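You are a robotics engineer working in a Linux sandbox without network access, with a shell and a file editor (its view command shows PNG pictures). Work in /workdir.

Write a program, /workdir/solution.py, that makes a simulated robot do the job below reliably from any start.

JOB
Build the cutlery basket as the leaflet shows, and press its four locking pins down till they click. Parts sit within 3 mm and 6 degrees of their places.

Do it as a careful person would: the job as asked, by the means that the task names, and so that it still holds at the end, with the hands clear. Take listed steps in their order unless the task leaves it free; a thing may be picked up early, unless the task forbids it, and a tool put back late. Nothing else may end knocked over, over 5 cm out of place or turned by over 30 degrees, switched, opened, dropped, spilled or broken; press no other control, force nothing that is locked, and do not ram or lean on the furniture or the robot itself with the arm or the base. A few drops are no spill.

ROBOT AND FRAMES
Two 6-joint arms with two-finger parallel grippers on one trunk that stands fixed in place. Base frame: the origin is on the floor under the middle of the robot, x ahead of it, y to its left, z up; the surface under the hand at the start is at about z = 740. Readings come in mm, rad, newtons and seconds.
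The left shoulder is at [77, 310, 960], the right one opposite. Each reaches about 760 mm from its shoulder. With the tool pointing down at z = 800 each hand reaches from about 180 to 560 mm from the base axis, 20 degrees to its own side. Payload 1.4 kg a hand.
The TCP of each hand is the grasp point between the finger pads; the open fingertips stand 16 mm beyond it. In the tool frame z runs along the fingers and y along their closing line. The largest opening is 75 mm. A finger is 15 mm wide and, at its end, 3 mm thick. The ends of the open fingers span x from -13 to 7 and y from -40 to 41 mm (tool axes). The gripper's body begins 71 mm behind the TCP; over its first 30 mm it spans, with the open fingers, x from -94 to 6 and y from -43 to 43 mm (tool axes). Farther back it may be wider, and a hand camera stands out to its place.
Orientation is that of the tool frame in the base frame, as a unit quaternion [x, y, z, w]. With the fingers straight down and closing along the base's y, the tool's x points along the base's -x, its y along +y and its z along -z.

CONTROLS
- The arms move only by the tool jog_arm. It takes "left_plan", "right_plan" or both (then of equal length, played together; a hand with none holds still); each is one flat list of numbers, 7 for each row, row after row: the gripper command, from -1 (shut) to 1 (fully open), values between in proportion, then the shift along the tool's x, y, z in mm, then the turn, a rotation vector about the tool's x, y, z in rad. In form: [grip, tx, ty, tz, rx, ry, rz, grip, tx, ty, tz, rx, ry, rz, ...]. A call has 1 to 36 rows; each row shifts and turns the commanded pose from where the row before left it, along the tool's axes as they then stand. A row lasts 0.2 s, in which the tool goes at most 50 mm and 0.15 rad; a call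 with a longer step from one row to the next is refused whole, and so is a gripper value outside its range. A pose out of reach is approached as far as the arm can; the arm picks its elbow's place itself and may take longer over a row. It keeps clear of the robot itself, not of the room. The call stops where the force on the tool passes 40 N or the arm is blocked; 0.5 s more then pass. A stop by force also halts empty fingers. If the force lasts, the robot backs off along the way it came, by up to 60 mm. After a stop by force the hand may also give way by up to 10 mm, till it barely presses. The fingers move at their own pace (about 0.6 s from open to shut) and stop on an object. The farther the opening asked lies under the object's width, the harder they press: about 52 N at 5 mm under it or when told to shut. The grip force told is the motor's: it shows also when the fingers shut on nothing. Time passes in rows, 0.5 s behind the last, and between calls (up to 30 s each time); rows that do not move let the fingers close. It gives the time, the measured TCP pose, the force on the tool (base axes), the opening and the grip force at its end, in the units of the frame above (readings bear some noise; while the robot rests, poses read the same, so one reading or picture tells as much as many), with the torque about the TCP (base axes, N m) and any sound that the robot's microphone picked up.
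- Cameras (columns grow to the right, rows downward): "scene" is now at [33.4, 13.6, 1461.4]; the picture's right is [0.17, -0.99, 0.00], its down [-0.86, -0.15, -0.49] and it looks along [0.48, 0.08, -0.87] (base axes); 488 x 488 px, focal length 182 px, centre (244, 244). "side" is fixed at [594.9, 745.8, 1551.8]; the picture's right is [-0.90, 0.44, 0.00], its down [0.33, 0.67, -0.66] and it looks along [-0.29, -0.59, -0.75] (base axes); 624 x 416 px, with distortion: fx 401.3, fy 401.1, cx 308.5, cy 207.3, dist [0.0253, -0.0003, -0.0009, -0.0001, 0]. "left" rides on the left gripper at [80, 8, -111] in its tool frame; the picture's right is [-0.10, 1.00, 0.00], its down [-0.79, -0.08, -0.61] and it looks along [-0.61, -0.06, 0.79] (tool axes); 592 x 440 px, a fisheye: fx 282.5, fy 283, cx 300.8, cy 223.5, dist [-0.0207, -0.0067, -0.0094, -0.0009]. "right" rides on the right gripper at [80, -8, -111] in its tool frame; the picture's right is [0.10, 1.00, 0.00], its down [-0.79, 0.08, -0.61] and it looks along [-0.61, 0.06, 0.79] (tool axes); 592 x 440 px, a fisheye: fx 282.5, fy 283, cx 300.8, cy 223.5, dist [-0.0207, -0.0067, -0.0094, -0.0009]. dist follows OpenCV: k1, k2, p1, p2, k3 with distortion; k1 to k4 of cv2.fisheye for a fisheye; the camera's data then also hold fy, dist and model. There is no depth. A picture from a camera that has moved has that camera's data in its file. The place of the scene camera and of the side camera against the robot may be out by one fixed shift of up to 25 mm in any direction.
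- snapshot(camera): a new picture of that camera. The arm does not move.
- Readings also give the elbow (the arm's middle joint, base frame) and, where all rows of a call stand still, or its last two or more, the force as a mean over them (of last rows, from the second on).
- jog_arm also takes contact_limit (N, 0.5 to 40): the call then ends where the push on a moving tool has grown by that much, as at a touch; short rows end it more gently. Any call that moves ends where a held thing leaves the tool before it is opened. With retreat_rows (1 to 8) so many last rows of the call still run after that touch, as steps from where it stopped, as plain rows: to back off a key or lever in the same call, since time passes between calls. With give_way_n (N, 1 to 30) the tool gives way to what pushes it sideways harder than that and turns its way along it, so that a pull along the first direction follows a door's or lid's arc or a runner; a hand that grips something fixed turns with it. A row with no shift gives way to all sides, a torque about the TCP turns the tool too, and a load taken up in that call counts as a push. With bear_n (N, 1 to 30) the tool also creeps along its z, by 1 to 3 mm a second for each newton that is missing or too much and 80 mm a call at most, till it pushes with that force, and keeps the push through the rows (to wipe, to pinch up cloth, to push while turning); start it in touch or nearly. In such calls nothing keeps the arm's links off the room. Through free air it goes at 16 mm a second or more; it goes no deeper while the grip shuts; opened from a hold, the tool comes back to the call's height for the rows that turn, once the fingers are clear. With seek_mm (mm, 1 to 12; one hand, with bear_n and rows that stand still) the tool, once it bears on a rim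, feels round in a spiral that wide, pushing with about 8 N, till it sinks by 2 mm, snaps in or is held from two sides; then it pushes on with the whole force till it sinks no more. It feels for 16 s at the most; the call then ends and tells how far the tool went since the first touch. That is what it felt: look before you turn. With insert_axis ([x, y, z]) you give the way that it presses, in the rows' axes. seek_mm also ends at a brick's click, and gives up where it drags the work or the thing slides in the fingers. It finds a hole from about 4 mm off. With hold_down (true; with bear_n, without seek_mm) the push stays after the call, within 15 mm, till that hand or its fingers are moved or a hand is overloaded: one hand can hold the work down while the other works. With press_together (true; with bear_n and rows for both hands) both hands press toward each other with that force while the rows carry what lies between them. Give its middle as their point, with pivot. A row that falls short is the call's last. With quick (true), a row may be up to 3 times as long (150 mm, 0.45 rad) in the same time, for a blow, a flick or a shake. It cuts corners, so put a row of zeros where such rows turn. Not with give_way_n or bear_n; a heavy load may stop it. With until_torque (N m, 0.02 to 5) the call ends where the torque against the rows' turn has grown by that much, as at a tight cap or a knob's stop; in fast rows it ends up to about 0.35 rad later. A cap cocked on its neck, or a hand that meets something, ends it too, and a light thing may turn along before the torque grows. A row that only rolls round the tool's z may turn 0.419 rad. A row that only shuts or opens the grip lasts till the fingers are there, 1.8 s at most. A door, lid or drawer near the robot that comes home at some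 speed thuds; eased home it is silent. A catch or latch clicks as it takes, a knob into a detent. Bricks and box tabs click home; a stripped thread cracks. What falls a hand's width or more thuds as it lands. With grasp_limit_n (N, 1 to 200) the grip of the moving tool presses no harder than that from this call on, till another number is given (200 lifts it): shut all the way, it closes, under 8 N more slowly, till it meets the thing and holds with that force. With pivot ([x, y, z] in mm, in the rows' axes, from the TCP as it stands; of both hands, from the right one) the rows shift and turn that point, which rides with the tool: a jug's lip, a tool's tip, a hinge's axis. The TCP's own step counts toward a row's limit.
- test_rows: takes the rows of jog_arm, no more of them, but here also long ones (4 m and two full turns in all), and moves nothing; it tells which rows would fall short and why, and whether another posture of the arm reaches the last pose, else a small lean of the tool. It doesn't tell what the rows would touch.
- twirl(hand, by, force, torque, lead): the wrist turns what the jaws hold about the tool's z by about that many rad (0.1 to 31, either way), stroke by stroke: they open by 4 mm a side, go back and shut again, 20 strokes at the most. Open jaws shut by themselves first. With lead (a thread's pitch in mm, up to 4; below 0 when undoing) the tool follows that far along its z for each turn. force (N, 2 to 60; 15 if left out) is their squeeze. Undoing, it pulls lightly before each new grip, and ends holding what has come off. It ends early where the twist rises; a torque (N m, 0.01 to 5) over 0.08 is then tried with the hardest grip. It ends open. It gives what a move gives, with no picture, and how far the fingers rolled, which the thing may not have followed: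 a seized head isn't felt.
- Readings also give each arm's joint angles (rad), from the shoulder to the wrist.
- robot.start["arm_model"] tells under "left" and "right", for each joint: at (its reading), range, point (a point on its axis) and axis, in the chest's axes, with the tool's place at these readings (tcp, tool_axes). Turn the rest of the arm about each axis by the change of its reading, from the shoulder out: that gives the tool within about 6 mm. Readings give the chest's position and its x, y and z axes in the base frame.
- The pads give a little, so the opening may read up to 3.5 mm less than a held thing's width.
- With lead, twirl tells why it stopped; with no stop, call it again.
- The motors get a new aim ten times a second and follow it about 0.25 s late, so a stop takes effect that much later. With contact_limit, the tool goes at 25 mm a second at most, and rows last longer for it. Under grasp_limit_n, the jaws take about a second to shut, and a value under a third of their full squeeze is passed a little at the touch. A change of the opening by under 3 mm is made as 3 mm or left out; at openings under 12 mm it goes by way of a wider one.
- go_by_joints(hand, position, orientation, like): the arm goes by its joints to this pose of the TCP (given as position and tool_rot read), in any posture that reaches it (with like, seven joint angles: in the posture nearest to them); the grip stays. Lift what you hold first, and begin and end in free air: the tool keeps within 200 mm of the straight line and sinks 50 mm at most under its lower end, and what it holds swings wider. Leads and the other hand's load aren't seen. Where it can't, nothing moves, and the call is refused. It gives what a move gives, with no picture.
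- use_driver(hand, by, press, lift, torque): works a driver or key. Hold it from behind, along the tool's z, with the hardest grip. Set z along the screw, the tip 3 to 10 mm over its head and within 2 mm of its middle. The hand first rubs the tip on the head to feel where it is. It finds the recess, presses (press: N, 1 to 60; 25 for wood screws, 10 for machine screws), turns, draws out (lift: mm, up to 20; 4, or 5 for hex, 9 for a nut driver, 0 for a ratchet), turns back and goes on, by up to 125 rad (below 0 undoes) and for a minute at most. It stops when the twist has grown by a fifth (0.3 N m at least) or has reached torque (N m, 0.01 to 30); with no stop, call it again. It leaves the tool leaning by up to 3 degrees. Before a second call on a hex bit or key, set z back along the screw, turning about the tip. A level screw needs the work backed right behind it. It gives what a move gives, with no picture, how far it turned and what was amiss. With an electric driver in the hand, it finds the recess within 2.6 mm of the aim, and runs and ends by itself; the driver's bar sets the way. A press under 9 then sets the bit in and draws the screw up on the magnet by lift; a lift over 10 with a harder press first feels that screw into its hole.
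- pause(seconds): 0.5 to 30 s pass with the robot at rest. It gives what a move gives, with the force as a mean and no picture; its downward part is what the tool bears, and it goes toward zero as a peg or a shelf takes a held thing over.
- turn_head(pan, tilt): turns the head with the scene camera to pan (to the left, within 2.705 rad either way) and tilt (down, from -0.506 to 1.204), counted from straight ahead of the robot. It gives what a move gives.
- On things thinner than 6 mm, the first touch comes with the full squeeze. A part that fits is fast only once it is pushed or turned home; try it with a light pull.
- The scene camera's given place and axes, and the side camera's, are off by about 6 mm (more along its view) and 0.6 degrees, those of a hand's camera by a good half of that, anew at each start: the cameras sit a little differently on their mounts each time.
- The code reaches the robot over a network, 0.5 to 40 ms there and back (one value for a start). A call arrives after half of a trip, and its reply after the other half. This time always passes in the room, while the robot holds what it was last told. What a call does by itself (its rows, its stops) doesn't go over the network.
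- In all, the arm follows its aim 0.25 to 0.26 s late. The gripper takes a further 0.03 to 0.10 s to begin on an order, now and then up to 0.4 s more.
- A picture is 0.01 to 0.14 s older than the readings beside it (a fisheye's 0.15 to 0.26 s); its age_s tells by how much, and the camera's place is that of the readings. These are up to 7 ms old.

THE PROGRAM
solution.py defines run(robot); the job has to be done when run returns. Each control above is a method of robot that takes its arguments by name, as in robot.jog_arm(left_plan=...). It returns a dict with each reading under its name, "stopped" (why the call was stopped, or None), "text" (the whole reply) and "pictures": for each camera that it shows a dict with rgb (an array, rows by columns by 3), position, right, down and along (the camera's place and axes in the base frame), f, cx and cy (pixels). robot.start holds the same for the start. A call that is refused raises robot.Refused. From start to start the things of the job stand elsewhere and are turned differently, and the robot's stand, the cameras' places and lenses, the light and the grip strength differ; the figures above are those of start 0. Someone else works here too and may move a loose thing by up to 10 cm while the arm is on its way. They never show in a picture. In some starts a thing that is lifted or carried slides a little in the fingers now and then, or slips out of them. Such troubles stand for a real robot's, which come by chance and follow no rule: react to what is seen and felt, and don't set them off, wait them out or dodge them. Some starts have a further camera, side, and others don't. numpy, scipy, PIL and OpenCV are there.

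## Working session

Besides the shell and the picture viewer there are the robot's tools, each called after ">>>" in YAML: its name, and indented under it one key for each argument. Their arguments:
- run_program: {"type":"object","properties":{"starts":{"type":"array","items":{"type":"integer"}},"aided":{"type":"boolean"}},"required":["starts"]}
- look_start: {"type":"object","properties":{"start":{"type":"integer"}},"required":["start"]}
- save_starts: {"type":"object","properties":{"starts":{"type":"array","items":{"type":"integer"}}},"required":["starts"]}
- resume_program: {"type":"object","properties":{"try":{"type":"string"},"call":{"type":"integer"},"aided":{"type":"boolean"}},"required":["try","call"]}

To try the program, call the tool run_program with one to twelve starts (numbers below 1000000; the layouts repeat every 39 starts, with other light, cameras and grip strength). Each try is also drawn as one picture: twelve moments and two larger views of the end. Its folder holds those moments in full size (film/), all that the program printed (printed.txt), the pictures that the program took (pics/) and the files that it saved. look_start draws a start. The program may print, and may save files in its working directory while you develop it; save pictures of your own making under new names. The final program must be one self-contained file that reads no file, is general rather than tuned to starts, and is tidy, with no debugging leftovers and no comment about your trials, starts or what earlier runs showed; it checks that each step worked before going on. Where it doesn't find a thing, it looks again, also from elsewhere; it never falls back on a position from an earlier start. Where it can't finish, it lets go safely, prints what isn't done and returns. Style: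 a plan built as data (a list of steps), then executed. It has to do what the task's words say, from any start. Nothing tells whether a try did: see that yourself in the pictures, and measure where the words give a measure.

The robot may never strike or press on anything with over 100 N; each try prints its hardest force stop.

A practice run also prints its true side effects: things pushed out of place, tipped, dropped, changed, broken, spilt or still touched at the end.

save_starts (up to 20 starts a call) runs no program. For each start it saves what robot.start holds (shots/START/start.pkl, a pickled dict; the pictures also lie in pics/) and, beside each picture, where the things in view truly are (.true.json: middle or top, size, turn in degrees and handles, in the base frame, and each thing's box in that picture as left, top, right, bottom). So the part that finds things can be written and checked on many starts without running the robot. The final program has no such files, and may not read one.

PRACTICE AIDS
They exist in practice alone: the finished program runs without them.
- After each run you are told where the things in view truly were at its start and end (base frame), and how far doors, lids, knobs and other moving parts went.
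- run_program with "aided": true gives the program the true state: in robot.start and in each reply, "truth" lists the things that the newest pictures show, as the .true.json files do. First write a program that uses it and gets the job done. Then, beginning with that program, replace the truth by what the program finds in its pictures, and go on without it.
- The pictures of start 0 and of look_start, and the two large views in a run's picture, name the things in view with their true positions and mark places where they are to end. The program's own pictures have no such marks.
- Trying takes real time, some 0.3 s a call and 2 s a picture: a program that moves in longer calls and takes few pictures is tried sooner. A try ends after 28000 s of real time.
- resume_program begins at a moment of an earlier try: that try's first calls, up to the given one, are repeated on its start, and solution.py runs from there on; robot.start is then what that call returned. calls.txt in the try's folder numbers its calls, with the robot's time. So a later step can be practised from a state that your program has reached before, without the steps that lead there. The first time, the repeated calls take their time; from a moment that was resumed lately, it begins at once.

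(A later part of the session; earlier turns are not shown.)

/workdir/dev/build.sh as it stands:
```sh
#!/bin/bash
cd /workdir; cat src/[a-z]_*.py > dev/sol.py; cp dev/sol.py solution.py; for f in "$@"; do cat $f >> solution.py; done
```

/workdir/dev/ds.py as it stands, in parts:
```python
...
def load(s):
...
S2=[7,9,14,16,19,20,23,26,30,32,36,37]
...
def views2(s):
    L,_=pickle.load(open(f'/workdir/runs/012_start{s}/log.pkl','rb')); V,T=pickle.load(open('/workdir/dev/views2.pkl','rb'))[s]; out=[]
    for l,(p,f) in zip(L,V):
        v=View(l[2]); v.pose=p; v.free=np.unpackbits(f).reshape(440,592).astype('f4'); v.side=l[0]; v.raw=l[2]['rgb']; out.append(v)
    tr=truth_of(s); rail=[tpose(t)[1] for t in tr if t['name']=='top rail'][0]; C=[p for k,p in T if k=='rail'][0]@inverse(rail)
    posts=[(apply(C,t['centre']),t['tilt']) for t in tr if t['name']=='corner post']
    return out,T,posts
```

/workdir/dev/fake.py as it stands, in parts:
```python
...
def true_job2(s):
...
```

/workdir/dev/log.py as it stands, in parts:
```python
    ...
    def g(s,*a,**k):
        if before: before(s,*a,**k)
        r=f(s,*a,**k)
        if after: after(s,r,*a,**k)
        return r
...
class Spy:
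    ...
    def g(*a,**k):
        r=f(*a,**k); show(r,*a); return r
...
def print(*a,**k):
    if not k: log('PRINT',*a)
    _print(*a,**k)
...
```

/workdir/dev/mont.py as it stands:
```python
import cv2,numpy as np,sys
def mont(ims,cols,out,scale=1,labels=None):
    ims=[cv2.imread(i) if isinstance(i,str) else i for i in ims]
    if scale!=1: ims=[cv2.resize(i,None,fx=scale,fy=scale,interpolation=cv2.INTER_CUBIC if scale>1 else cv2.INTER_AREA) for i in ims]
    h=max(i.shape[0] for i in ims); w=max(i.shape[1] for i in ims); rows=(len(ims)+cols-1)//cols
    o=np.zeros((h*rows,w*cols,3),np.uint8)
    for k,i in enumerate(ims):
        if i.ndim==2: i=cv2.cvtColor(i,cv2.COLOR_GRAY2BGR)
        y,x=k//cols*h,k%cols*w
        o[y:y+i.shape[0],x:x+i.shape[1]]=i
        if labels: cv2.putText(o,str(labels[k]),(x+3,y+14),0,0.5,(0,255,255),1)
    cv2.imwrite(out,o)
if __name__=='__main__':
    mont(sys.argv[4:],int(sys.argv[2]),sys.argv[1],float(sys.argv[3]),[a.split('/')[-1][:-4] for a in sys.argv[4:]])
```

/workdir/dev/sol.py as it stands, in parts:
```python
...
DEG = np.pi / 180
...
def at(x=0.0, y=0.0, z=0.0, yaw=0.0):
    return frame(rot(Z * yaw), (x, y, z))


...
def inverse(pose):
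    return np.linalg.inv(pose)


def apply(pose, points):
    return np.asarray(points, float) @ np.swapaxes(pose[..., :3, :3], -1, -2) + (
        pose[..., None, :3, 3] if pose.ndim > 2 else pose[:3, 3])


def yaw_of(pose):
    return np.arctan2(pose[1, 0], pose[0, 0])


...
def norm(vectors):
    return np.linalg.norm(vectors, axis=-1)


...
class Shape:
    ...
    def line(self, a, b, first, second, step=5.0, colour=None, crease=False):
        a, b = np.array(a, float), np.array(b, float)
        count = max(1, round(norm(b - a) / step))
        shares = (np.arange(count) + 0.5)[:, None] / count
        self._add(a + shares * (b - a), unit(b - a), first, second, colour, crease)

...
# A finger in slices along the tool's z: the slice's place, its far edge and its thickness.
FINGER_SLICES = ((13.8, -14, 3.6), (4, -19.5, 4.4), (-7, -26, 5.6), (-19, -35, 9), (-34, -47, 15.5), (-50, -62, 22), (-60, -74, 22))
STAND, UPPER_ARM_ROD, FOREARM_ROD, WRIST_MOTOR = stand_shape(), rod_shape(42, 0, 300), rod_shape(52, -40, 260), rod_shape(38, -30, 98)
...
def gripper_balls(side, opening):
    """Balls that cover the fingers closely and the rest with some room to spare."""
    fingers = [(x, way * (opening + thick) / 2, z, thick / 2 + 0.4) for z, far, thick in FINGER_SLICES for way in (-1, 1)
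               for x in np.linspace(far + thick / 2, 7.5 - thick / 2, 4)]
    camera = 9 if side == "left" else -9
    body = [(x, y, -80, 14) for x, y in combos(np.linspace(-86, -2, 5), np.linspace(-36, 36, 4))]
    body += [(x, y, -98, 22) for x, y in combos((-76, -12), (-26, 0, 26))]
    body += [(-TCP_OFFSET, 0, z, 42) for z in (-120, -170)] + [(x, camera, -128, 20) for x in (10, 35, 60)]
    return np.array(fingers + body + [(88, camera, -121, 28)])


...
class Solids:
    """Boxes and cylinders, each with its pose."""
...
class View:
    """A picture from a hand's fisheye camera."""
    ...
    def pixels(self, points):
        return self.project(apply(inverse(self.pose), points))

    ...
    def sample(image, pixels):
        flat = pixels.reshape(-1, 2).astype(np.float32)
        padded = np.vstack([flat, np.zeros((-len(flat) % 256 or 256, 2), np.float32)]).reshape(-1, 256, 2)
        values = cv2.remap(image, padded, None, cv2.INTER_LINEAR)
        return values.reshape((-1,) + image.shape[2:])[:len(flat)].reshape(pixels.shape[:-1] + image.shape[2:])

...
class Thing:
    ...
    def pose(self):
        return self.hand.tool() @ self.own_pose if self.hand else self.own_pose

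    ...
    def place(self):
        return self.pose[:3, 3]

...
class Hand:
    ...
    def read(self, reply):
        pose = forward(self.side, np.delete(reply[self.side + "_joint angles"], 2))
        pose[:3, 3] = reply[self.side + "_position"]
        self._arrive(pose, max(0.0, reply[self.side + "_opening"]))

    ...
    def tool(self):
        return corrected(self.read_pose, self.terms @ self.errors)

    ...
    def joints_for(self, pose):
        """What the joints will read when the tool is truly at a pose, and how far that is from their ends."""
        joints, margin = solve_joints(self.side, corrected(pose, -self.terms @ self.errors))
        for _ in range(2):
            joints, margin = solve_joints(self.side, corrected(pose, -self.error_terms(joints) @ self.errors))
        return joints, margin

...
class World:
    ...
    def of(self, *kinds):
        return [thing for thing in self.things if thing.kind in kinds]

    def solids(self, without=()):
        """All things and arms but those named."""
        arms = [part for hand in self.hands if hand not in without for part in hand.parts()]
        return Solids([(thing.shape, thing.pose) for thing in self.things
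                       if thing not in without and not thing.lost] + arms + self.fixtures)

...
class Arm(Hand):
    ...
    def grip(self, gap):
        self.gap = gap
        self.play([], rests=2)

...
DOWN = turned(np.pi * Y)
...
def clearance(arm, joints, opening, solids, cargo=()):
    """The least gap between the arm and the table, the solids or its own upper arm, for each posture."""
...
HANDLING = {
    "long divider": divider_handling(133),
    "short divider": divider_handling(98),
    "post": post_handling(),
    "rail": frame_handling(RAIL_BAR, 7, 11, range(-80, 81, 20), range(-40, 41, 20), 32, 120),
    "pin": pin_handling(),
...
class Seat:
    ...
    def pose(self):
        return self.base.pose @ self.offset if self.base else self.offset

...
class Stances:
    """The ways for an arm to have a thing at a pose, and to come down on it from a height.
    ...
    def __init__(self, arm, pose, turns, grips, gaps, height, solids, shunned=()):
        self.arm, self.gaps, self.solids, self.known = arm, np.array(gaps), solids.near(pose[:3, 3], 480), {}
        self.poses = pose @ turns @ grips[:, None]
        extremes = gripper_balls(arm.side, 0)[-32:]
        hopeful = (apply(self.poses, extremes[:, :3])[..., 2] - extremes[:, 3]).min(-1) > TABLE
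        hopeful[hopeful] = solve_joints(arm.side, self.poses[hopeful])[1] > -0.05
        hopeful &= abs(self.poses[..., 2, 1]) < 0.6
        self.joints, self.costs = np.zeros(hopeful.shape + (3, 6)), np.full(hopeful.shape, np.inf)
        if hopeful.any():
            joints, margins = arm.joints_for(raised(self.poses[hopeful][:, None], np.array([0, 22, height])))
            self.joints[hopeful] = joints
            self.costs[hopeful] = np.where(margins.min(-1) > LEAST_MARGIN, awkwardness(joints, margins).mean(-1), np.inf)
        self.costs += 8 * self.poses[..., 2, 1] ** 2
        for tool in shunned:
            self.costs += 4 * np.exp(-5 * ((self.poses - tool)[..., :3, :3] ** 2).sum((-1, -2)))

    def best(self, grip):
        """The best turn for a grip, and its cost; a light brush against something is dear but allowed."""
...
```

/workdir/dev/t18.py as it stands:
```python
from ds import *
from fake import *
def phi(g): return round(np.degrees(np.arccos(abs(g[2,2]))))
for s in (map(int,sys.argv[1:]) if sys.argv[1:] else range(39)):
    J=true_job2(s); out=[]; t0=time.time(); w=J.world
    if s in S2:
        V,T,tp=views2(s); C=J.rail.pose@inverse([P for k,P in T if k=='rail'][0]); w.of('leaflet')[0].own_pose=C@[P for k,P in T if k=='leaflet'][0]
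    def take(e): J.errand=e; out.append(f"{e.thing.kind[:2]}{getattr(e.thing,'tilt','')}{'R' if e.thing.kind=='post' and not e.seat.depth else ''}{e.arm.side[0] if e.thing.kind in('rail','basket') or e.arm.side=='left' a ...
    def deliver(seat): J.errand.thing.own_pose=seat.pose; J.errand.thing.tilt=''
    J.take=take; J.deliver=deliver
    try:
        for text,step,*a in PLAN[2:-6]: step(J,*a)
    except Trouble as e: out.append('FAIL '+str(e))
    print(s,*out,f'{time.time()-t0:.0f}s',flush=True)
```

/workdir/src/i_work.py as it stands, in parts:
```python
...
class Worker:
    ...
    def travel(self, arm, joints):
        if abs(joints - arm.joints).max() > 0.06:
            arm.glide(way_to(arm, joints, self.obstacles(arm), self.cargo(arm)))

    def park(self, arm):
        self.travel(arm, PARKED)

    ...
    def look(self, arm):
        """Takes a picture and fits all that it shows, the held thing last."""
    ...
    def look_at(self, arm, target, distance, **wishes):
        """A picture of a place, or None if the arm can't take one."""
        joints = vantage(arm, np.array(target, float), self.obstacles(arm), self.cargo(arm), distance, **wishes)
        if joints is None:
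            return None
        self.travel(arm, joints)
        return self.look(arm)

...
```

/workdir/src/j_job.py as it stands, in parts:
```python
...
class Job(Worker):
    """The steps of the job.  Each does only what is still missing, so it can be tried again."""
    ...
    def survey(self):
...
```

View /tmp/m.png

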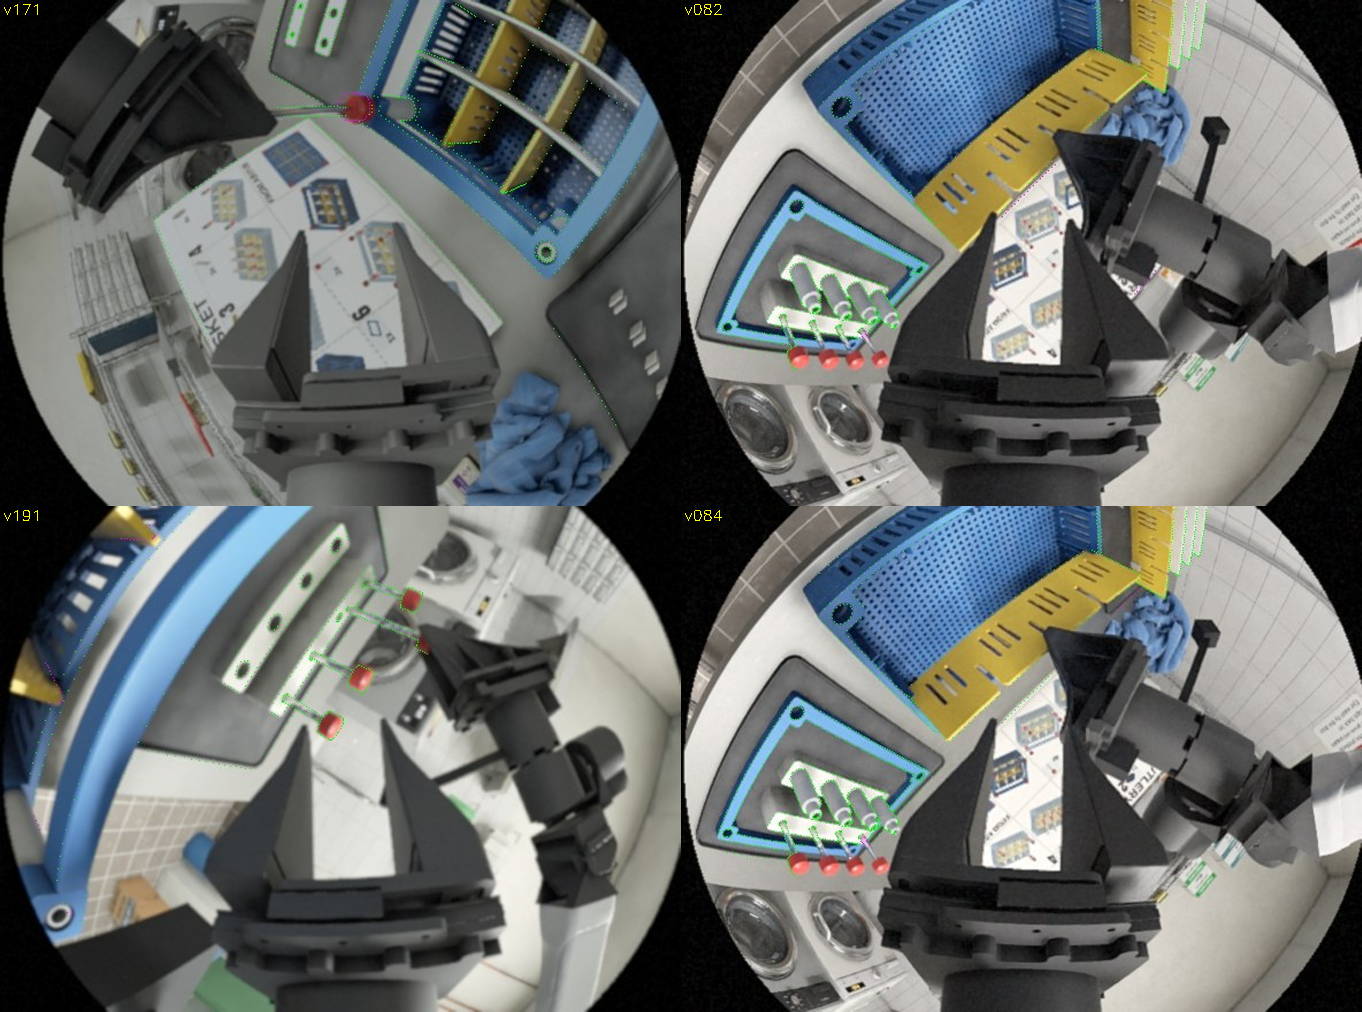

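```bash
cd /workdir; cat > dev/ex7.py <<'E'

import pickle
def run(robot):
    J=Job(robot); J.survey(); out=[]
    for gap in (0,42):
      for yaw in (0,-50,50,-90):
        L,R=J.left,J.right
        J.park(R); L.gap=gap
        T=at(380,130,960,yaw*DEG)@DOWN
        J.travel(L,L.joints_for(T)[0]); L.grip(gap); J.look(L)
        v=J.look_at(R,apply(L.tool(),(-45,0,-45)),230,steepness=5*DEG,wish=lambda s:8*(1-s[:,1]))
        if v: out.append((gap,yaw,v.rgb,inverse(L.tool())@v.pose,v.focal,v.centre,v.dist))
    pickle.dump(out,open('g.pkl','wb'))
E
dev/build.sh dev/ex7.py
```

```text
(no output)
```

>>> run_program:
  starts: [38]

```text
start 38: the program ran to its end; ended at 208 s after 68 calls; force stops 0; side effects: none; picture: runs/017_start38/film.png
truly, at the start (base frame, mm): cutlery basket middle [386.0, -84.0, 775.0], turned -76.0 degrees; long divider middle [406.0, 225.0, 782.0], turned 5.0 degrees; long divider middle [410.0, 180.0, 782.0], turned 5.0 degrees; short divider middle [395.0, 359.0, 782.0], turned 5.0 degrees; short divider middle [398.0, 314.0, 782.0], turned 5.0 degrees; short divider middle [402.0, 269.0, 782.0], turned 5.0 degrees; top rail middle [373.0, -431.0, 751.0], turned 0.0 degrees; corner post middle [298.0, -404.0, 784.0], turned -90.0 degrees; corner post middle [348.0, -404.0, 784.0], turned -90.0 degrees; corner post middle [398.0, -404.0, 784.0], turned -90.0 degrees; corner post middle [448.0, -405.0, 784.0], turned -90.0 degrees; locking pin middle [299.0, -456.0, 797.0], turned -90.0 degrees; locking pin middle [348.0, -458.0, 797.0], turned -90.0 degrees; locking pin middle [398.0, -457.0, 797.0], turned -90.0 degrees; locking pin middle [448.0, -459.0, 797.0], turned -90.0 degrees; divider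 tray middle [402.0, 269.0, 752.0], turned -85.0 degrees
truly, at the end (base frame, mm): cutlery basket middle [386.0, -84.0, 775.0], turned -76.0 degrees; long divider middle [406.0, 225.0, 782.0], turned 5.0 degrees; long divider middle [410.0, 180.0, 782.0], turned 5.0 degrees; short divider middle [395.0, 359.0, 782.0], turned 5.0 degrees; short divider middle [398.0, 314.0, 782.0], turned 5.0 degrees; short divider middle [402.0, 269.0, 782.0], turned 5.0 degrees; top rail middle [373.0, -431.0, 751.0], turned 0.0 degrees; corner post middle [298.0, -404.0, 784.0], turned -90.0 degrees; corner post middle [348.0, -404.0, 784.0], turned -90.0 degrees; corner post middle [398.0, -404.0, 784.0], turned -90.0 degrees; corner post middle [448.0, -405.0, 784.0], turned -90.0 degrees; locking pin middle [299.0, -456.0, 797.0], turned -90.0 degrees; locking pin middle [348.0, -458.0, 797.0], turned -90.0 degrees; locking pin middle [398.0, -457.0, 797.0], turned -90.0 degrees; locking pin middle [448.0, -459.0, 797.0], turned -90.0 degrees; divider tray middle [402.0, 269.0, 752.0], turned -85.0 degrees
```

```bash
cd /workdir/dev; cat > t20.py <<'E'
from sol import *
import pickle
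from mont import mont
D=pickle.load(open('../runs/017_start38/g.pkl','rb')); ims=[]
for gap,yaw,rgb,P,f,c,dist in D:
    v=View.__new__(View); v.pose,v.focal,v.centre,v.dist=P,f,c,dist
    print(gap,yaw,P[:3,3].round())
    if yaw in (0,-90) or gap==0 and 0:
        S=3.0; im=None
        if yaw==0:
            xs=np.arange(-130,40,1/S); zs=np.arange(-140,30,1/S); Zs,Xs=np.meshgrid(zs,xs,indexing='ij')
            pts=np.stack([Xs,0*Xs+np.sign(P[1,3])*(gap/2+3),Zs],-1); a0=-130
        else:
            xs=np.arange(-85,85,1/S); zs=np.arange(-140,30,1/S); Zs,Xs=np.meshgrid(zs,xs,indexing='ij')
            pts=np.stack([0*Xs+(-90 if P[0,3]<0 else 8),Xs,Zs],-1); a0=-85
        im=(255*(np.clip(View.sample(rgb,v.pixels(pts))[...,::-1],0,255)/255)**.45).astype('u1').copy()
        for k in range(-140,101,20):
            u=int((k-a0)*S); w=int((k+140)*S)
            cv2.line(im,(u,0),(u,8),(0,0,255),1); cv2.putText(im,str(k),(u-12,20),0,.35,(0,0,255)); cv2.putText(im,str(k),(2,w+4),0,.35,(0,0,255))
            for m in range(-140,31,20): cv2.circle(im,(u,int((m+140)*S)),1,(0,255,255),-1)
        if yaw==0:
            for z,far,th in FINGER_SLICES: cv2.line(im,(int((far-a0)*S),int((z+140)*S)),(int((8-a0)*S),int((z+140)*S)),(0,255,0),1)
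        ims.append(im)
mont(ims,2,'/tmp/m.png')
E
python3 t20.py
```

```text
0 0 [  27. -216.  -69.]
0 -50 [-180. -180.  -89.]
0 50 [ 164. -177.  -68.]
0 -90 [-261.  -72.  -70.]
42 0 [  28. -216.  -69.]
42 -50 [-178. -183.  -88.]
42 50 [ 163. -178.  -70.]
42 -90 [-260.  -75.  -72.]
```

View /tmp/m.png

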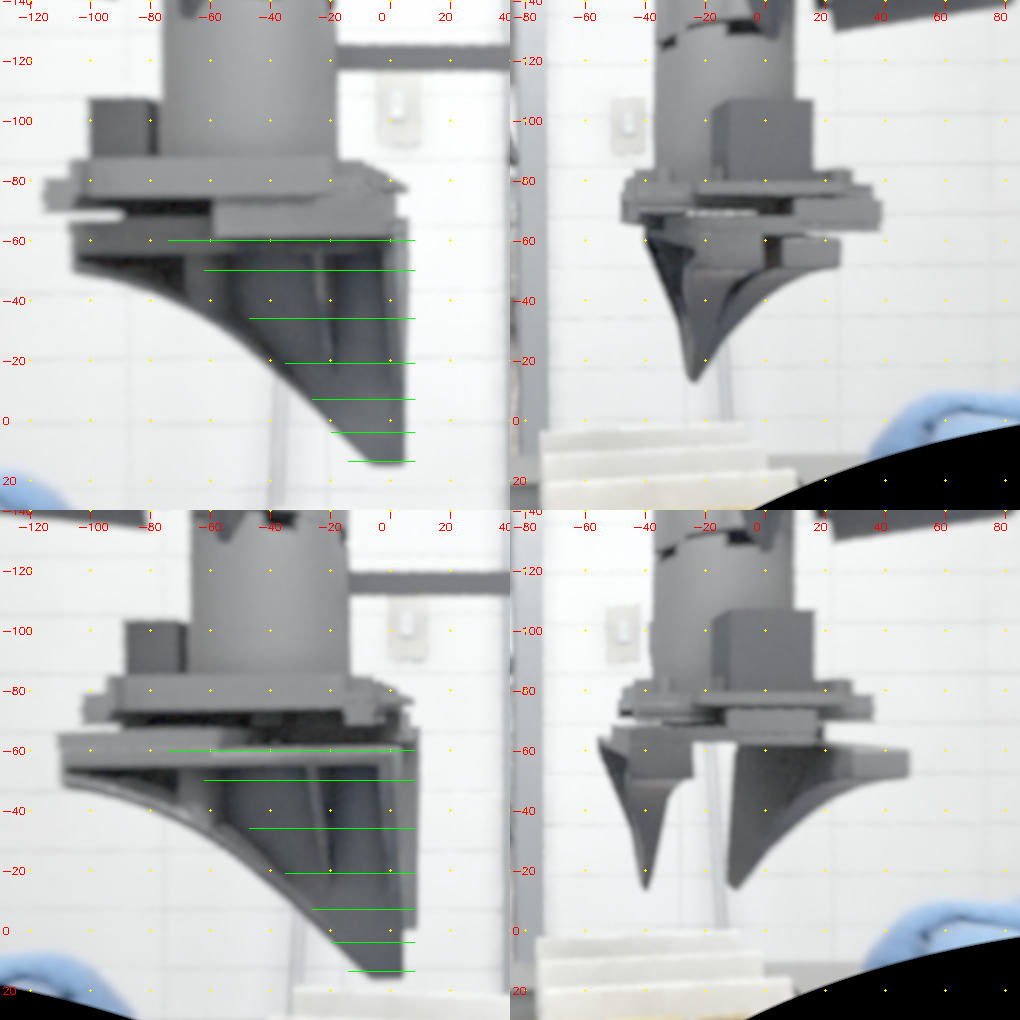

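```bash
cd /workdir/runs; f(){ sed 's/ le:[^ ]*//; s/ sd \[[^]]*\]//; s/ ba:[^ ]*//; s/ raT*:[^ ]*//g; s/ pi:[^ ]*//g' | cut -c1-175; }; grep -A5 "v250" 016_start22/log.txt | f;  awk '/^.231\|109/{f=1} /^.465\|256/{f=0} f' 016_start22/log.txt | grep -v "  run 0\|  grip" | f | sed -n '1,32p'
```

```text
[1216|688]   v250 r po:72/0.81 t-e [-0.8  0.1 -1.8] tilt 0
[1220|689]   run 22 [-2.   0.2 -5. ] 
[1220|689] PRINT Setback: the fingers don't get round the post
[1221|690]   grip 42 42.2
[1224|692]   grip 32 32.2
[1224|692] TAKE post right cost 2.4 at [ 511.5 -367.4  785.6] tool z [0.07, -0.25, -0.97] phi -15 grip [-3.4  0.  11.2] 42 q [-0.2  0.8  1.4  0.8  1.8  1.1]
[231|109] TAKE post right cost 7.8 at [ 409.9 -315.4  765.9] tool z [-0.02, -0.57, -0.82] phi 40 grip [ 5.4  0.  27.1] 42 q [0.2 0.6 1.9 0.8 2.1 1.8]
[240|112]   v40 r po:73/0.46 t-e [-0.2 -4.2  2.7] tilt 90
[243|114]   v41 r po:59/0.43 t-e [-0.1 -4.2  3. ] tilt 90
[246|116]   v42 r po:74/0.45 t-e [-0.1 -4.3  3. ] tilt 90
[250|117]   run 22 [-0.   0.6 -0.1] 
[253|119] FIT post seat [ 458.9 -368.6  784.2] rail tray
[262|122]   v43 r po*:33/0.64(1.0) rel [-0.1 -7.1 47.1] in [-10.9   0.2  25.3] t-e [-0.1  6.4 -1. ] tilt 164
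[265|124]   v44 r po*:33/0.62 rel [ 0.4 -5.3 19.4] in [-10.8   0.2  25.2] t-e [-0.4  6.8 -0.4] tilt 160
[268|126]   v45 r po*:33/0.62 rel [-0.  -1.4 18.8] in [-10.8   0.2  25.2] t-e [-0.   6.  -0.8] tilt 160
[271|127]   run 8 [-0.1  0.4 -8.1] 
[273|128]   push 3 [ 459.  -368.7  761.4] F [-0.5  1.1  6.9]
[273|129]   v46 r po*:33/0.66 rel [-0.1 -1.1 14.1] in [-10.8   0.3  25.1] t-e [-0.1  6.1 -1.1] tilt 161
[277|132]   v47 r po*:34/0.64 rel [-1.8  1.6 14.9] in [-10.8   0.3  25.2] t-e [-0.5  6.8 -0.9] tilt 159
[280|134]   v48 r po*:33/0.64 rel [ 0.3 -0.1 18.7] in [-10.6   0.3  24.9] t-e [-0.3  5.8 -0.7] tilt 160
[283|135]   run 8 [ 1.8  1.5 -8.5] 
[284|136]   push 3 [ 457.5 -369.6  761.8] F [-0.1  1.1  6.8]
[284|137]   v49 r po*:33/0.60 rel [-1.9 -2.  14.3] in [-10.7   0.3  25. ] t-e [-0.5  6.7 -1.3] tilt 162
[289|140]   v50 r po*:33/0.65 rel [ 0.6 -1.1 16.6] in [-10.8   0.4  25. ] t-e [ 0.2  5.9 -1.6] tilt 160
[292|141]   run 8 [-0.1  0.8 -8.5] 
[294|142]   push 3 [ 460.5 -369.1  762. ] F [-0.8  0.4  7.6]
[294|143]   v51 r po*:34/0.63 rel [ 1.6 -0.7 14.4] in [-10.8   0.4  24.9] t-e [-0.7  6.4 -1.4] tilt 162
[298|146]   v52 r po*:31/0.62 rel [-2.8 -0.6 17. ] in [-11.4   0.4  25.4] t-e [ 0.6  6.  -3. ] tilt 162
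[301|148]   v53 r po*:33/0.58 rel [ 2.  -1.  20.2] in [-11.8   0.4  25.9] t-e [ 0.3  5.5 -2.2] tilt 162
[303|150]   v54 r po*:33/0.57 rel [-0.4  0.7 19.3] in [-11.9   0.4  26.1] t-e [ 0.4  5.8 -2.3] tilt 162
[307|151]   run 8 [ -0.1   0.9 -10. ] 
[308|152]   push 3 [ 458.5 -368.3  763.1] F [0.  0.8 7. ]
[308|153]   v55 r po*:34/0.59 rel [-0.7 -0.2 15.5] in [-12.1   0.5  26.4] t-e [ 0.4  5.7 -1.5] tilt 163
[312|156]   v56 r po*:34/0.58 rel [-1.1 -1.2 16.8] in [-11.7   0.5  26.5] t-e [-0.1  6.  -1.8] tilt 160
[315|158]   v57 r po*:34/0.61 rel [-0.3 -1.2 18. ] in [-11.7   0.5  26.6] t-e [ 0.4  5.7 -2. ] tilt 161
[319|159]   run 8 [ 0.3  2.4 -9.6] 
[320|160]   push 3 [ 458.3 -371.7  763. ] F [-0.2  1.5  7.2]
[320|161]   v58 r po*:34/0.60 rel [-0.9 -3.5 14.9] in [-12.2   0.5  27. ] t-e [-0.2  6.  -1.9] tilt 163
```

```bash
cd /workdir/runs; f(){ sed 's/ le:[^ ]*//; s/ sd \[[^]]*\]//; s/ ba:[^ ]*//; s/ raT*:[^ ]*//g; s/ pi:[^ ]*//g' | cut -c1-165; }; grep "TAKE post\|FIT post\|PRINT\|POSTS\|posts\|TRUEMOVE\|SEEK\|FOUND\|TEXT" 016_start14/log.txt | f | head -34; grep -h "  rack" 016_start*/log.txt | awk '{print $3}' | sort -n | tr '\n' ' '
```

```text
[73|34]   posts [(np.float64(0.88), [366.0, -242.0, 749.0]), (np.float64(0.65), [572.0, -275.0, 763.0]), (np.float64(0.5), [194.0, -324.0, 760.0]), (np.float64(0.46)
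[104|38]   posts [(np.float64(0.69), [572.0, -276.0, 763.0]), (np.float64(0.47), [189.0, -329.0, 751.0]), (np.float64(0.45), [529.0, -496.0, 754.0]), (np.float64(0.4
[104|38] POSTS [([301.0, -376.0, 784.0], 0), ([401.0, -365.0, 784.0], 0), ([366.0, -242.0, 749.0], 89), ([572.0, -276.0, 763.0], 63)]
[104|38] TAKE post right cost 13.7 at [ 572.1 -275.7  763. ] tool z [0.29, 0.05, -0.96] phi -80 grip [-12.3   0.   -0.9] 32 q [ 0.   0.9  1.3  0.6  1.5 -0.1]
[149|45] FIT post seat [ 444.6 -306.8  765.3] rail tray
[174|62] TAKE post right cost 5.3 at [ 443.2 -309.9  766.8] tool z [0.02, -0.36, -0.93] phi -40 grip [-7.4  0.  20.2] 42 q [ 0.3  0.7  1.8  0.7  2.  -1.4]
[192|71] FIT post seat [ 449.7 -357.9  783.8] rail tray
[223|91] TAKE post right cost 13.7 at [ 365.6 -242.6  753. ] tool z [0.53, 0.3, -0.79] phi 50 grip [ 7.3  0.  20. ] 42 q [ 0.1  0.2  2.8 -0.5  1.3 -0.3]
[241|100] FIT post seat [ 350.3 -369.1  784.3] rail tray
[248|102]   TRUEMOVE rail tray [ 378. -395.  762.] [ 385. -397.  762.]
[563|280] TAKE post right cost 2.4 at [ 355.  -369.8  787.1] tool z [0.1, -0.26, -0.96] phi -15 grip [-3.4  0.  11.2] 42 q [-0.2  0.3  2.3  0.4  1.8  1. ]
[588|290] FIT post seat [ 516.6 -147.5  833. ] basket
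[609|304] TAKE post right cost 2.8 at [ 403.  -362.6  785.9] tool z [0.39, -0.31, -0.87] phi -30 grip [-3.6  0.  10.2] 42 q [-0.1  0.3  2.3  0.   1.9  0.5]
[625|311] FIT post seat [505.2  34.2 833.3] basket
[654|331] TAKE post right cost 2.1 at [ 302.9 -373.7  785.7] tool z [-0.01, -0.0, -1.0] phi 0 grip [-3.  0. 12.] 42 q [-0.2  0.3  2.3  0.5  1.6 -0.8]
[661|333] PRINT Setback: the post isn't where it was
[663|335] SEEK post [ 302.8 -373.8  785.7]
[692|349]   posts [(np.float64(0.74), [155.0, -449.0, 771.0]), (np.float64(0.68), [58.0, -598.0, 758.0]), (np.float64(0.65), [81.0, -519.0, 773.0]), (np.float64(0.63
[717|353]   posts [(np.float64(0.66), [155.0, -449.0, 772.0]), (np.float64(0.6), [177.0, -380.0, 776.0]), (np.float64(0.55), [165.0, -520.0, 749.0]), (np.float64(0.5
[748|357]   posts [(np.float64(0.6), [174.0, -380.0, 772.0]), (np.float64(0.56), [155.0, -459.0, 773.0]), (np.float64(0.5), [165.0, -449.0, 752.0]), (np.float64(0.49
[748|357] POSTS [([506.0, 34.0, 833.0], 1), ([517.0, -148.0, 835.0], 1), ([456.0, -359.0, 785.0], 1), ([174.0, -380.0, 772.0], 29)]
[748|357] FOUND post [ 302.8 -373.8  785.7]
[748|357] TAKE post right cost 2.1 at [ 456.4 -358.9  784.9] tool z [-0.01, 0.01, -1.0] phi 0 grip [-3.  0. 12.] 42 q [-0.1  0.7  1.6  0.8  1.6 -0.9]
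[796|364] FIT post seat [ 265.5 -162.6  833.4] basket
[820|382] TAKE post right cost 31.2 at [ 174.2 -380.2  771.5] tool z [-0.73, -0.2, -0.65] phi 40 grip [2.8 0.  8.1] 28 q [-0.1  0.8  2.2  0.9  1.9 -0.9]
[827|383]   TEXT right hand out of reach, approached as far as the arm can: row 14 (row 14: the arm would meet the robot's body; short by 8.0 mm and 0.035 rad)
[828|384] PRINT Setback: the right arm fell short of its aim
[832|387] TAKE post right cost 31.3 at [ 174.2 -380.2  771.5] tool z [-0.73, -0.2, -0.65] phi 40 grip [2.8 0.  8.1] 28 q [-0.1  0.8  2.2  0.9  1.8 -0.9]
[838|389] PRINT Setback: the post isn't where it was
[843|392] SEEK post [ 174.2 -380.2  771.5]
[857|398] PRINT Setback: the right arm finds no free way
[862|400] PRINT Setback: no hand can take a post to its seat
[864|402] PRINT Setback: no hand can take a post to its seat
[865|404] PRINT Setback: no hand can take a post to its seat
0.1 0.14 0.15 0.15 0.15 0.16 0.17 0.17 0.18 0.19 0.19 0.2 0.2 0.22 0.22 0.22 0.23 0.24 0.24 0.24 0.25 0.25 0.26 0.26 0.27 0.37 0.55 0.56 0.57 0.57 0.58 0.59 0.6 0.61 0.61 0.62 0.64 0.64 0.65 0.65 0.65 0.67 0.67 0.68 0.68 0.68 0.72 0.78 
```

```bash
cd /workdir; python3 - <<'E'
p='src/b_models.py'; s=open(p).read()
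s=s.replace('''FINGER_SLICES = ((13.8, -14, 3.6), (4, -19.5, 4.4), (-7, -26, 5.6), (-19, -35, 9), (-34, -47, 15.5), (-50, -62, 22), (-60, -74, 22))''',
'''FINGER_SLICES = ((13.8, -11, 3.6), (5, -22, 6), (-5, -35, 9), (-16, -50, 12.5), (-29, -68, 17), (-44, -86, 21), (-60, -97, 24))''')
s=s.replace('''               for x in np.linspace(far + thick / 2, 7.5 - thick / 2, 4)]''','''               for x in np.linspace(far + thick / 2, 7.5 - thick / 2, 6)]''')
s=s.replace('''    return np.array(fingers + body + [(88, camera, -121, 28)])''','''    horns = [(-91, way * (opening / 2 + y), -53, 4) for way in (-1, 1) for y in (3, 12, 21)]
    return np.array(fingers + horns + body + [(88, camera, -121, 28)])''')
open(p,'w').write(s)
p='src/h_grips.py'; s=open(p).read()
s=s.replace("gripper_balls(arm.side, 0)[-32:]","gripper_balls(arm.side, 0)[-38:]")
open(p,'w').write(s)
E
dev/build.sh dev/log.py; cd dev; python3 - <<'E'
from sol import *
b=gripper_balls('right',0); print(len(b))
# distance of hull line to balls
for t in np.linspace(0,1,12):
    p=np.array([-8,1.5,15])*(1-t)+t*np.array([-94,12,-49.5]); print(p.round(), round((norm(b[:,:3]-p)-b[:,3]).min(),1), end='; ')
E
export OPENBLAS_NUM_THREADS=1; (timeout 570 python3 t18.py $(seq 0 2 38) > /tmp/a.txt 2>&1 &) ; timeout 570 python3 t18.py $(seq 1 2 38) > /tmp/b.txt; sleep 15; cat /tmp/a.txt /tmp/b.txt | sort -n | sed -E 's/ (lo|sh|pi|pil|po0|po0l|po|pol|rar|ral|bar|bal):[1-5]\b//g'
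```

```text
122
[-8.  2. 15.] -0.5; [-16.   2.   9.] 1.0; [-24.   3.   3.] 1.6; [-31.   4.  -3.] -2.3; [-39.   5.  -8.] 2.2; [-47.   6. -14.] -2.9; [-55.   7. -20.] 1.1; [-63.   8. -26.] -4.5; [-71.   9. -32.] 2.2; [-78.  10. -38.] -4.0; [-86.  11. -44.] -0.2; [-94.  12. -50.] 0.6; 0 po36:6 13s
1 po116:7 9s
2 po126R:6 po:9 15s
3 po25:5 9s
4 po90R:10 po:6 po90:25 po90:10 38s
5 po114:6 po90R:19 po:9 25s
6 po52R:11 po:7 16s
7 po116:6 po90R:11 po:6 17s
8 po103R:12 po:10 16s
9 po121:3 po90:8 po116:7 po52R:42 po:7 17s
10 po113:7 14s
11 po116:9 9s
12 po90:17 po59R:13 po:10 18s
13 po90:11 13s
14 po90:30 po60R:14 po:6 27s
15 po54R:15 po:9 14s
16 po90:11 11s
17 po21:4 9s
18 po90:8 po68R:10 po:6 11s
19 16s
20 po90R:27 po:7 18s
21 11s
22 po90:10 po90R:10 po:7 16s
23 po90:8 11s
24 po28:5 po90R:11 po:7 18s
25 po90:10 po90R:10 po:6 16s
26 po48R:9 po:10 11s
27 11s
28 po90:9 12s
29 po90R:9 po90R:11 po:6 25s
31 po116:7 po90R:11 po:7 17s
33 12s
35 9s
37 po101:9 po90:26 16s
```

```bash
cd /workdir/dev; sleep 45; cat /tmp/a.txt | tail -5 | sed -E 's/ (lo|sh|pi|pil|po0|po0l|po|pol|rar|ral|bar|bal):[1-5]\b//g'; cat fake.py | head -60
```

```text
26 po48R:9 po:10 11s
28 po90:9 12s
30 po41R:11 po:10 po90R:13 po:9 28s
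32 po71R:9 po:7 po71R:10 po:7 21s
34 po67R:9 po:7 po90R:27 po:7 20s
"""An ideal stand-in for the robot, for planning tests."""
import sys,pickle; sys.path.insert(0,'/workdir/dev')
from sol import *
class Fake:
    def __init__(s,start):
        s.Refused=KeyError; s.start=pickle.load(open(f'/workdir/shots/{start}/start.pkl','rb')); s.t=0; s.open={'left':75,'right':75}
        s.T={k:forward(k,np.delete(s.start[k+'_joint angles'],2)) for k in s.open}
        from ds import truth_of
        s.start['truth']=truth_of(start)
    def reply(s):
        r={'stopped':None,'text':'','t':round(s.t,1)}
        for k,T in s.T.items(): r.update({k+'_position':T[:3,3].copy(),k+'_joint angles':np.insert(solve_joints(k,T)[0],2,0),k+'_opening':s.open[k]})
        return r
    def go_by_joints(s,**k): return s.reply()
    def snapshot(s,camera): return {'pictures':s.start['pictures']}
    def jog_arm(s,**k):
        for side in s.T:
            if side+'_plan' in k:
                for r in np.reshape(k[side+'_plan'],(-1,7)):
                    assert norm(r[1:4])<=50 and norm(r[4:])<=.15
                    s.T[side]=nudged(s.T[side],r[1:]); s.open[side]=37.5*(r[0]+1); s.t+=.2
        s.t+=.5; return s.reply()
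def true_job(s):
    from ds import truth_of,tpose
    J=Job(Fake(s)); w=J.world
    for t in truth_of(s):
        k,P=tpose(t)
        if k and k not in ('rail tray','pin','divider tray'): w.add(k,P,np.ones(6))
    J.basket,J.rail=w.of('basket')[0],w.of('rail')[0]
    J.rail_tray=w.add('rail tray',J.rail.pose@at(0,0,-4),np.ones(6))
    w.add('divider tray',sorted(w.of('short divider'),key=lambda t:t.place[1])[0].pose@at(0,0,-4),np.ones(6))
    for x in RACK_HOLES: w.add('pin',J.rail_tray.pose@at(x,PIN_RACK_Y,8),np.ones(6))
    w.add('leaflet',at(J.rail.place[0]+215,J.basket.place[1]-60,747)@turned(Y*LEAFLET_LEAN),np.ones(6))
    return J
def true_job2(s):
    from ds import truth_of
    J=true_job(s); w=J.world; tr=[t for t in truth_of(s) if t['name']=='corner post']; ry=yaw_of(J.rail.pose)
    far=0
    for p,t in zip(w.of('post'),tr):
        x,y,_=apply(inverse(J.rail.pose),p.place); tilt=t['tilt']
        if tilt==90: az=np.radians(t['yaw']+90)
        elif x>190: az=0; far=p.place[0]+35*np.sin(tilt*DEG)+4-np.tan(LEAFLET_LEAN)*(p.place[2]+35*np.cos(tilt*DEG)-747)
        elif y>140: az=ry+np.pi/2
        elif abs(y)>70: az=ry+np.sign(y)*np.pi/2
        else: az=ry+(x<0)*np.pi
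        p.own_pose=along(rot(Z*az)@rot(Y*min(tilt,180-tilt)*DEG)@Z,p.place); p.rack=tilt<4 and abs(p.place[2]-784)<1.2; p.tilt=tilt
    lf=w.of('leaflet')[0]
    lf.own_pose[0,3]=far or max(lf.own_pose[0,3]+10,max(p.place[0]+(38 if p.tilt==90 else 15) for p in w.of('post')))
    return J
```

```bash
cd /workdir/dev; cat > t21.py <<'E'
from ds import *
from fake import *
way=HANDLING['post']
for s in map(int,sys.argv[1:]):
    J=true_job2(s); w=J.world
    if s in S2:
        V,T,tp=views2(s); C=J.rail.pose@inverse([P for k,P in T if k=='rail'][0]); w.of('leaflet')[0].own_pose=C@[P for k,P in T if k=='leaflet'][0]
    for p in w.of('post'):
        if p.rack or p.tilt<20: continue
        rows=[]
        for arm in w.hands:
            st=Stances(arm,p.pose,way.turns,way.grips,way.gaps,50,w.solids(w.hands))
            for g in range(len(way.grips)):
                if st.costs[g].min()<30:
                    t,c=st.best(g)
                    if t is not None: rows.append((c,arm,g,t,st))
        rows.sort(key=lambda r:r[0]); 
        if not rows: print(s,p.place.round(),'none'); continue
        if rows[0][0]<4 and rows[0][0]+way.costs[rows[0][2]]<12: continue
        print(s,'post',p.place.round(),'axis',p.pose[:3,2].round(2),'basket',J.basket.place[:2],round(yaw_of(J.basket.pose)/DEG))
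        for c,arm,g,t,st in rows[:1]+sorted(rows,key=lambda r:r[0]+way.costs[r[2]])[:1]:
            q=st.joints[g,t]; gaps={th.kind:clearance(arm,q,way.gaps[g],Solids([(th.shape,th.pose)])).min().round(1) for th in w.things[::-1] if th is not p}
            G=way.grips[g]; k=min(gaps,key=gaps.get); tab=clearance(arm,q,way.gaps[g],Solids([])).min()
            print('   ',arm.side,f'pick {c:.1f} grip {way.costs[g]:.1f} posture {st.costs[g,t]:.1f} phi',round(np.degrees(np.arctan2(-G[0,2],-G[2,2]))),way.gaps[g],'z',st.poses[g,t][:3,2].round(2),'q',q[0].round(1),k,gaps[k],'table/self',tab.round(1))
E
export OPENBLAS_NUM_THREADS=1; python3 t21.py 4 5 9 12 > /tmp/a.txt & python3 t21.py 14 15 20 34 37 > /tmp/b.txt; wait; cat /tmp/a.txt /tmp/b.txt
```

```text
4 post [586. -58. 751.] axis [-0.14 -0.99  0.  ] basket [386.  82.] -175
    left pick 19.6 grip 7.1 posture 1.8 phi 50 28 z [ 0.11 -0.66 -0.74] q [ 0.5  1.3  0.7  0.6  1.  -1.2] leaflet -2.0 table/self -2.0
    left pick 19.6 grip 7.1 posture 1.8 phi 50 28 z [ 0.11 -0.66 -0.74] q [ 0.5  1.3  0.7  0.6  1.  -1.2] leaflet -2.0 table/self -2.0
4 post [555. -64. 751.] axis [0. 1. 0.] basket [386.  82.] -175
    left pick 8.5 grip 8.8 posture 1.8 phi 70 28 z [ 0.24 -0.34 -0.91] q [ 0.6  1.3  0.6  0.8  1.4 -1. ] leaflet 0.2 table/self 0.2
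    left pick 8.5 grip 8.8 posture 1.8 phi 70 28 z [ 0.24 -0.34 -0.91] q [ 0.6  1.3  0.6  0.8  1.4 -1. ] leaflet 0.2 table/self 0.2
5 post [ 361. -124.  751.] axis [0.73 0.68 0.  ] basket [358.  14.] -171
    left pick 4.2 grip 8.8 posture 1.3 phi -70 28 z [ 0.42  0.06 -0.91] q [ 1.2  1.2  1.   0.9  2.  -1.2] leaflet 1.0 table/self 1.0
    left pick 4.2 grip 8.8 posture 1.3 phi -70 28 z [ 0.42  0.06 -0.91] q [ 1.2  1.2  1.   0.9  2.  -1.2] leaflet 1.0 table/self 1.0
9 post [ 736. -224.  766.] axis [0.79 0.   0.62] basket [601. -28.] -96
    right pick 2.9 grip 10.5 posture 0.8 phi 80 28 z [ 0.74 -0.   -0.67] q [0.1 1.3 0.7 0.3 1.7 0.1] rail 1.4 table/self 16.1
    right pick 2.9 grip 8.2 posture 0.8 phi 80 42 z [ 0.74 -0.   -0.67] q [0.1 1.3 0.7 0.3 1.7 0.1] rail 1.4 table/self 16.1
38 bar:2 lo:2 lo:2 sh:4 sh:2 sh:2 po0:2 po0:3 po0:3 po0:2 rar:3 pi:2 pi:3 pi:2 pi:2 14s
14 post [ 365. -243.  751.] axis [-0.91 -0.42  0.  ] basket [387. -67.] 3
    right pick 1.8 grip 11.7 posture 0.3 phi -90 28 z [-0. -0. -1.] q [ 0.2  0.6  1.9  0.6  1.6 -0.2] basket 2.0 table/self 7.0
    right pick 2.4 grip 8.0 posture 0.3 phi 80 42 z [ 0.16  0.07 -0.98] q [ 0.2  0.4  2.3  0.3  1.5 -0.3] rail tray 1.5 table/self 5.5
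20 post [ 537. -387.  751.] axis [-1.    0.02  0.  ] basket [404. -81.] -95
    right pick 2.8 grip 10.3 posture 0.9 phi 80 28 z [ 0.17 -0.26 -0.95] q [-0.1  0.9  1.3  0.7  1.8 -0.1] leaflet 1.5 table/self 1.5
    right pick 3.8 grip 8.5 posture 0.9 phi 80 32 z [ 0.17 -0.26 -0.95] q [-0.1  1.   1.3  0.7  1.8 -0.1] leaflet 1.0 table/self 1.0
34 post [ 364. -263.  755.] axis [-1.   -0.03  0.  ] basket [491. -58.] -93
    right pick 11.0 grip 8.0 posture 0.9 phi 80 42 z [ 0.18 -0.25 -0.95] q [0.3 0.5 2.2 0.4 1.9 0.2] rail -0.5 table/self 3.7
    right pick 11.0 grip 8.0 posture 0.9 phi 80 42 z [ 0.18 -0.25 -0.95] q [0.3 0.5 2.2 0.4 1.9 0.2] rail -0.5 table/self 3.7
37 post [ 556. -233.  751.] axis [0.87 0.48 0.  ] basket [498. -62.] -82
    right pick 13.4 grip 8.2 posture 0.3 phi 60 28 z [ 0.44  0.24 -0.87] q [ 0.1  0.8  1.6  0.2  1.4 -0.4] basket -1.1 table/self 2.9
    right pick 14.2 grip 6.3 posture 0.3 phi 50 28 z [ 0.56  0.31 -0.77] q [ 0.1  0.8  1.8 -0.1  1.3 -0.3] leaflet -1.2 table/self -1.2
```

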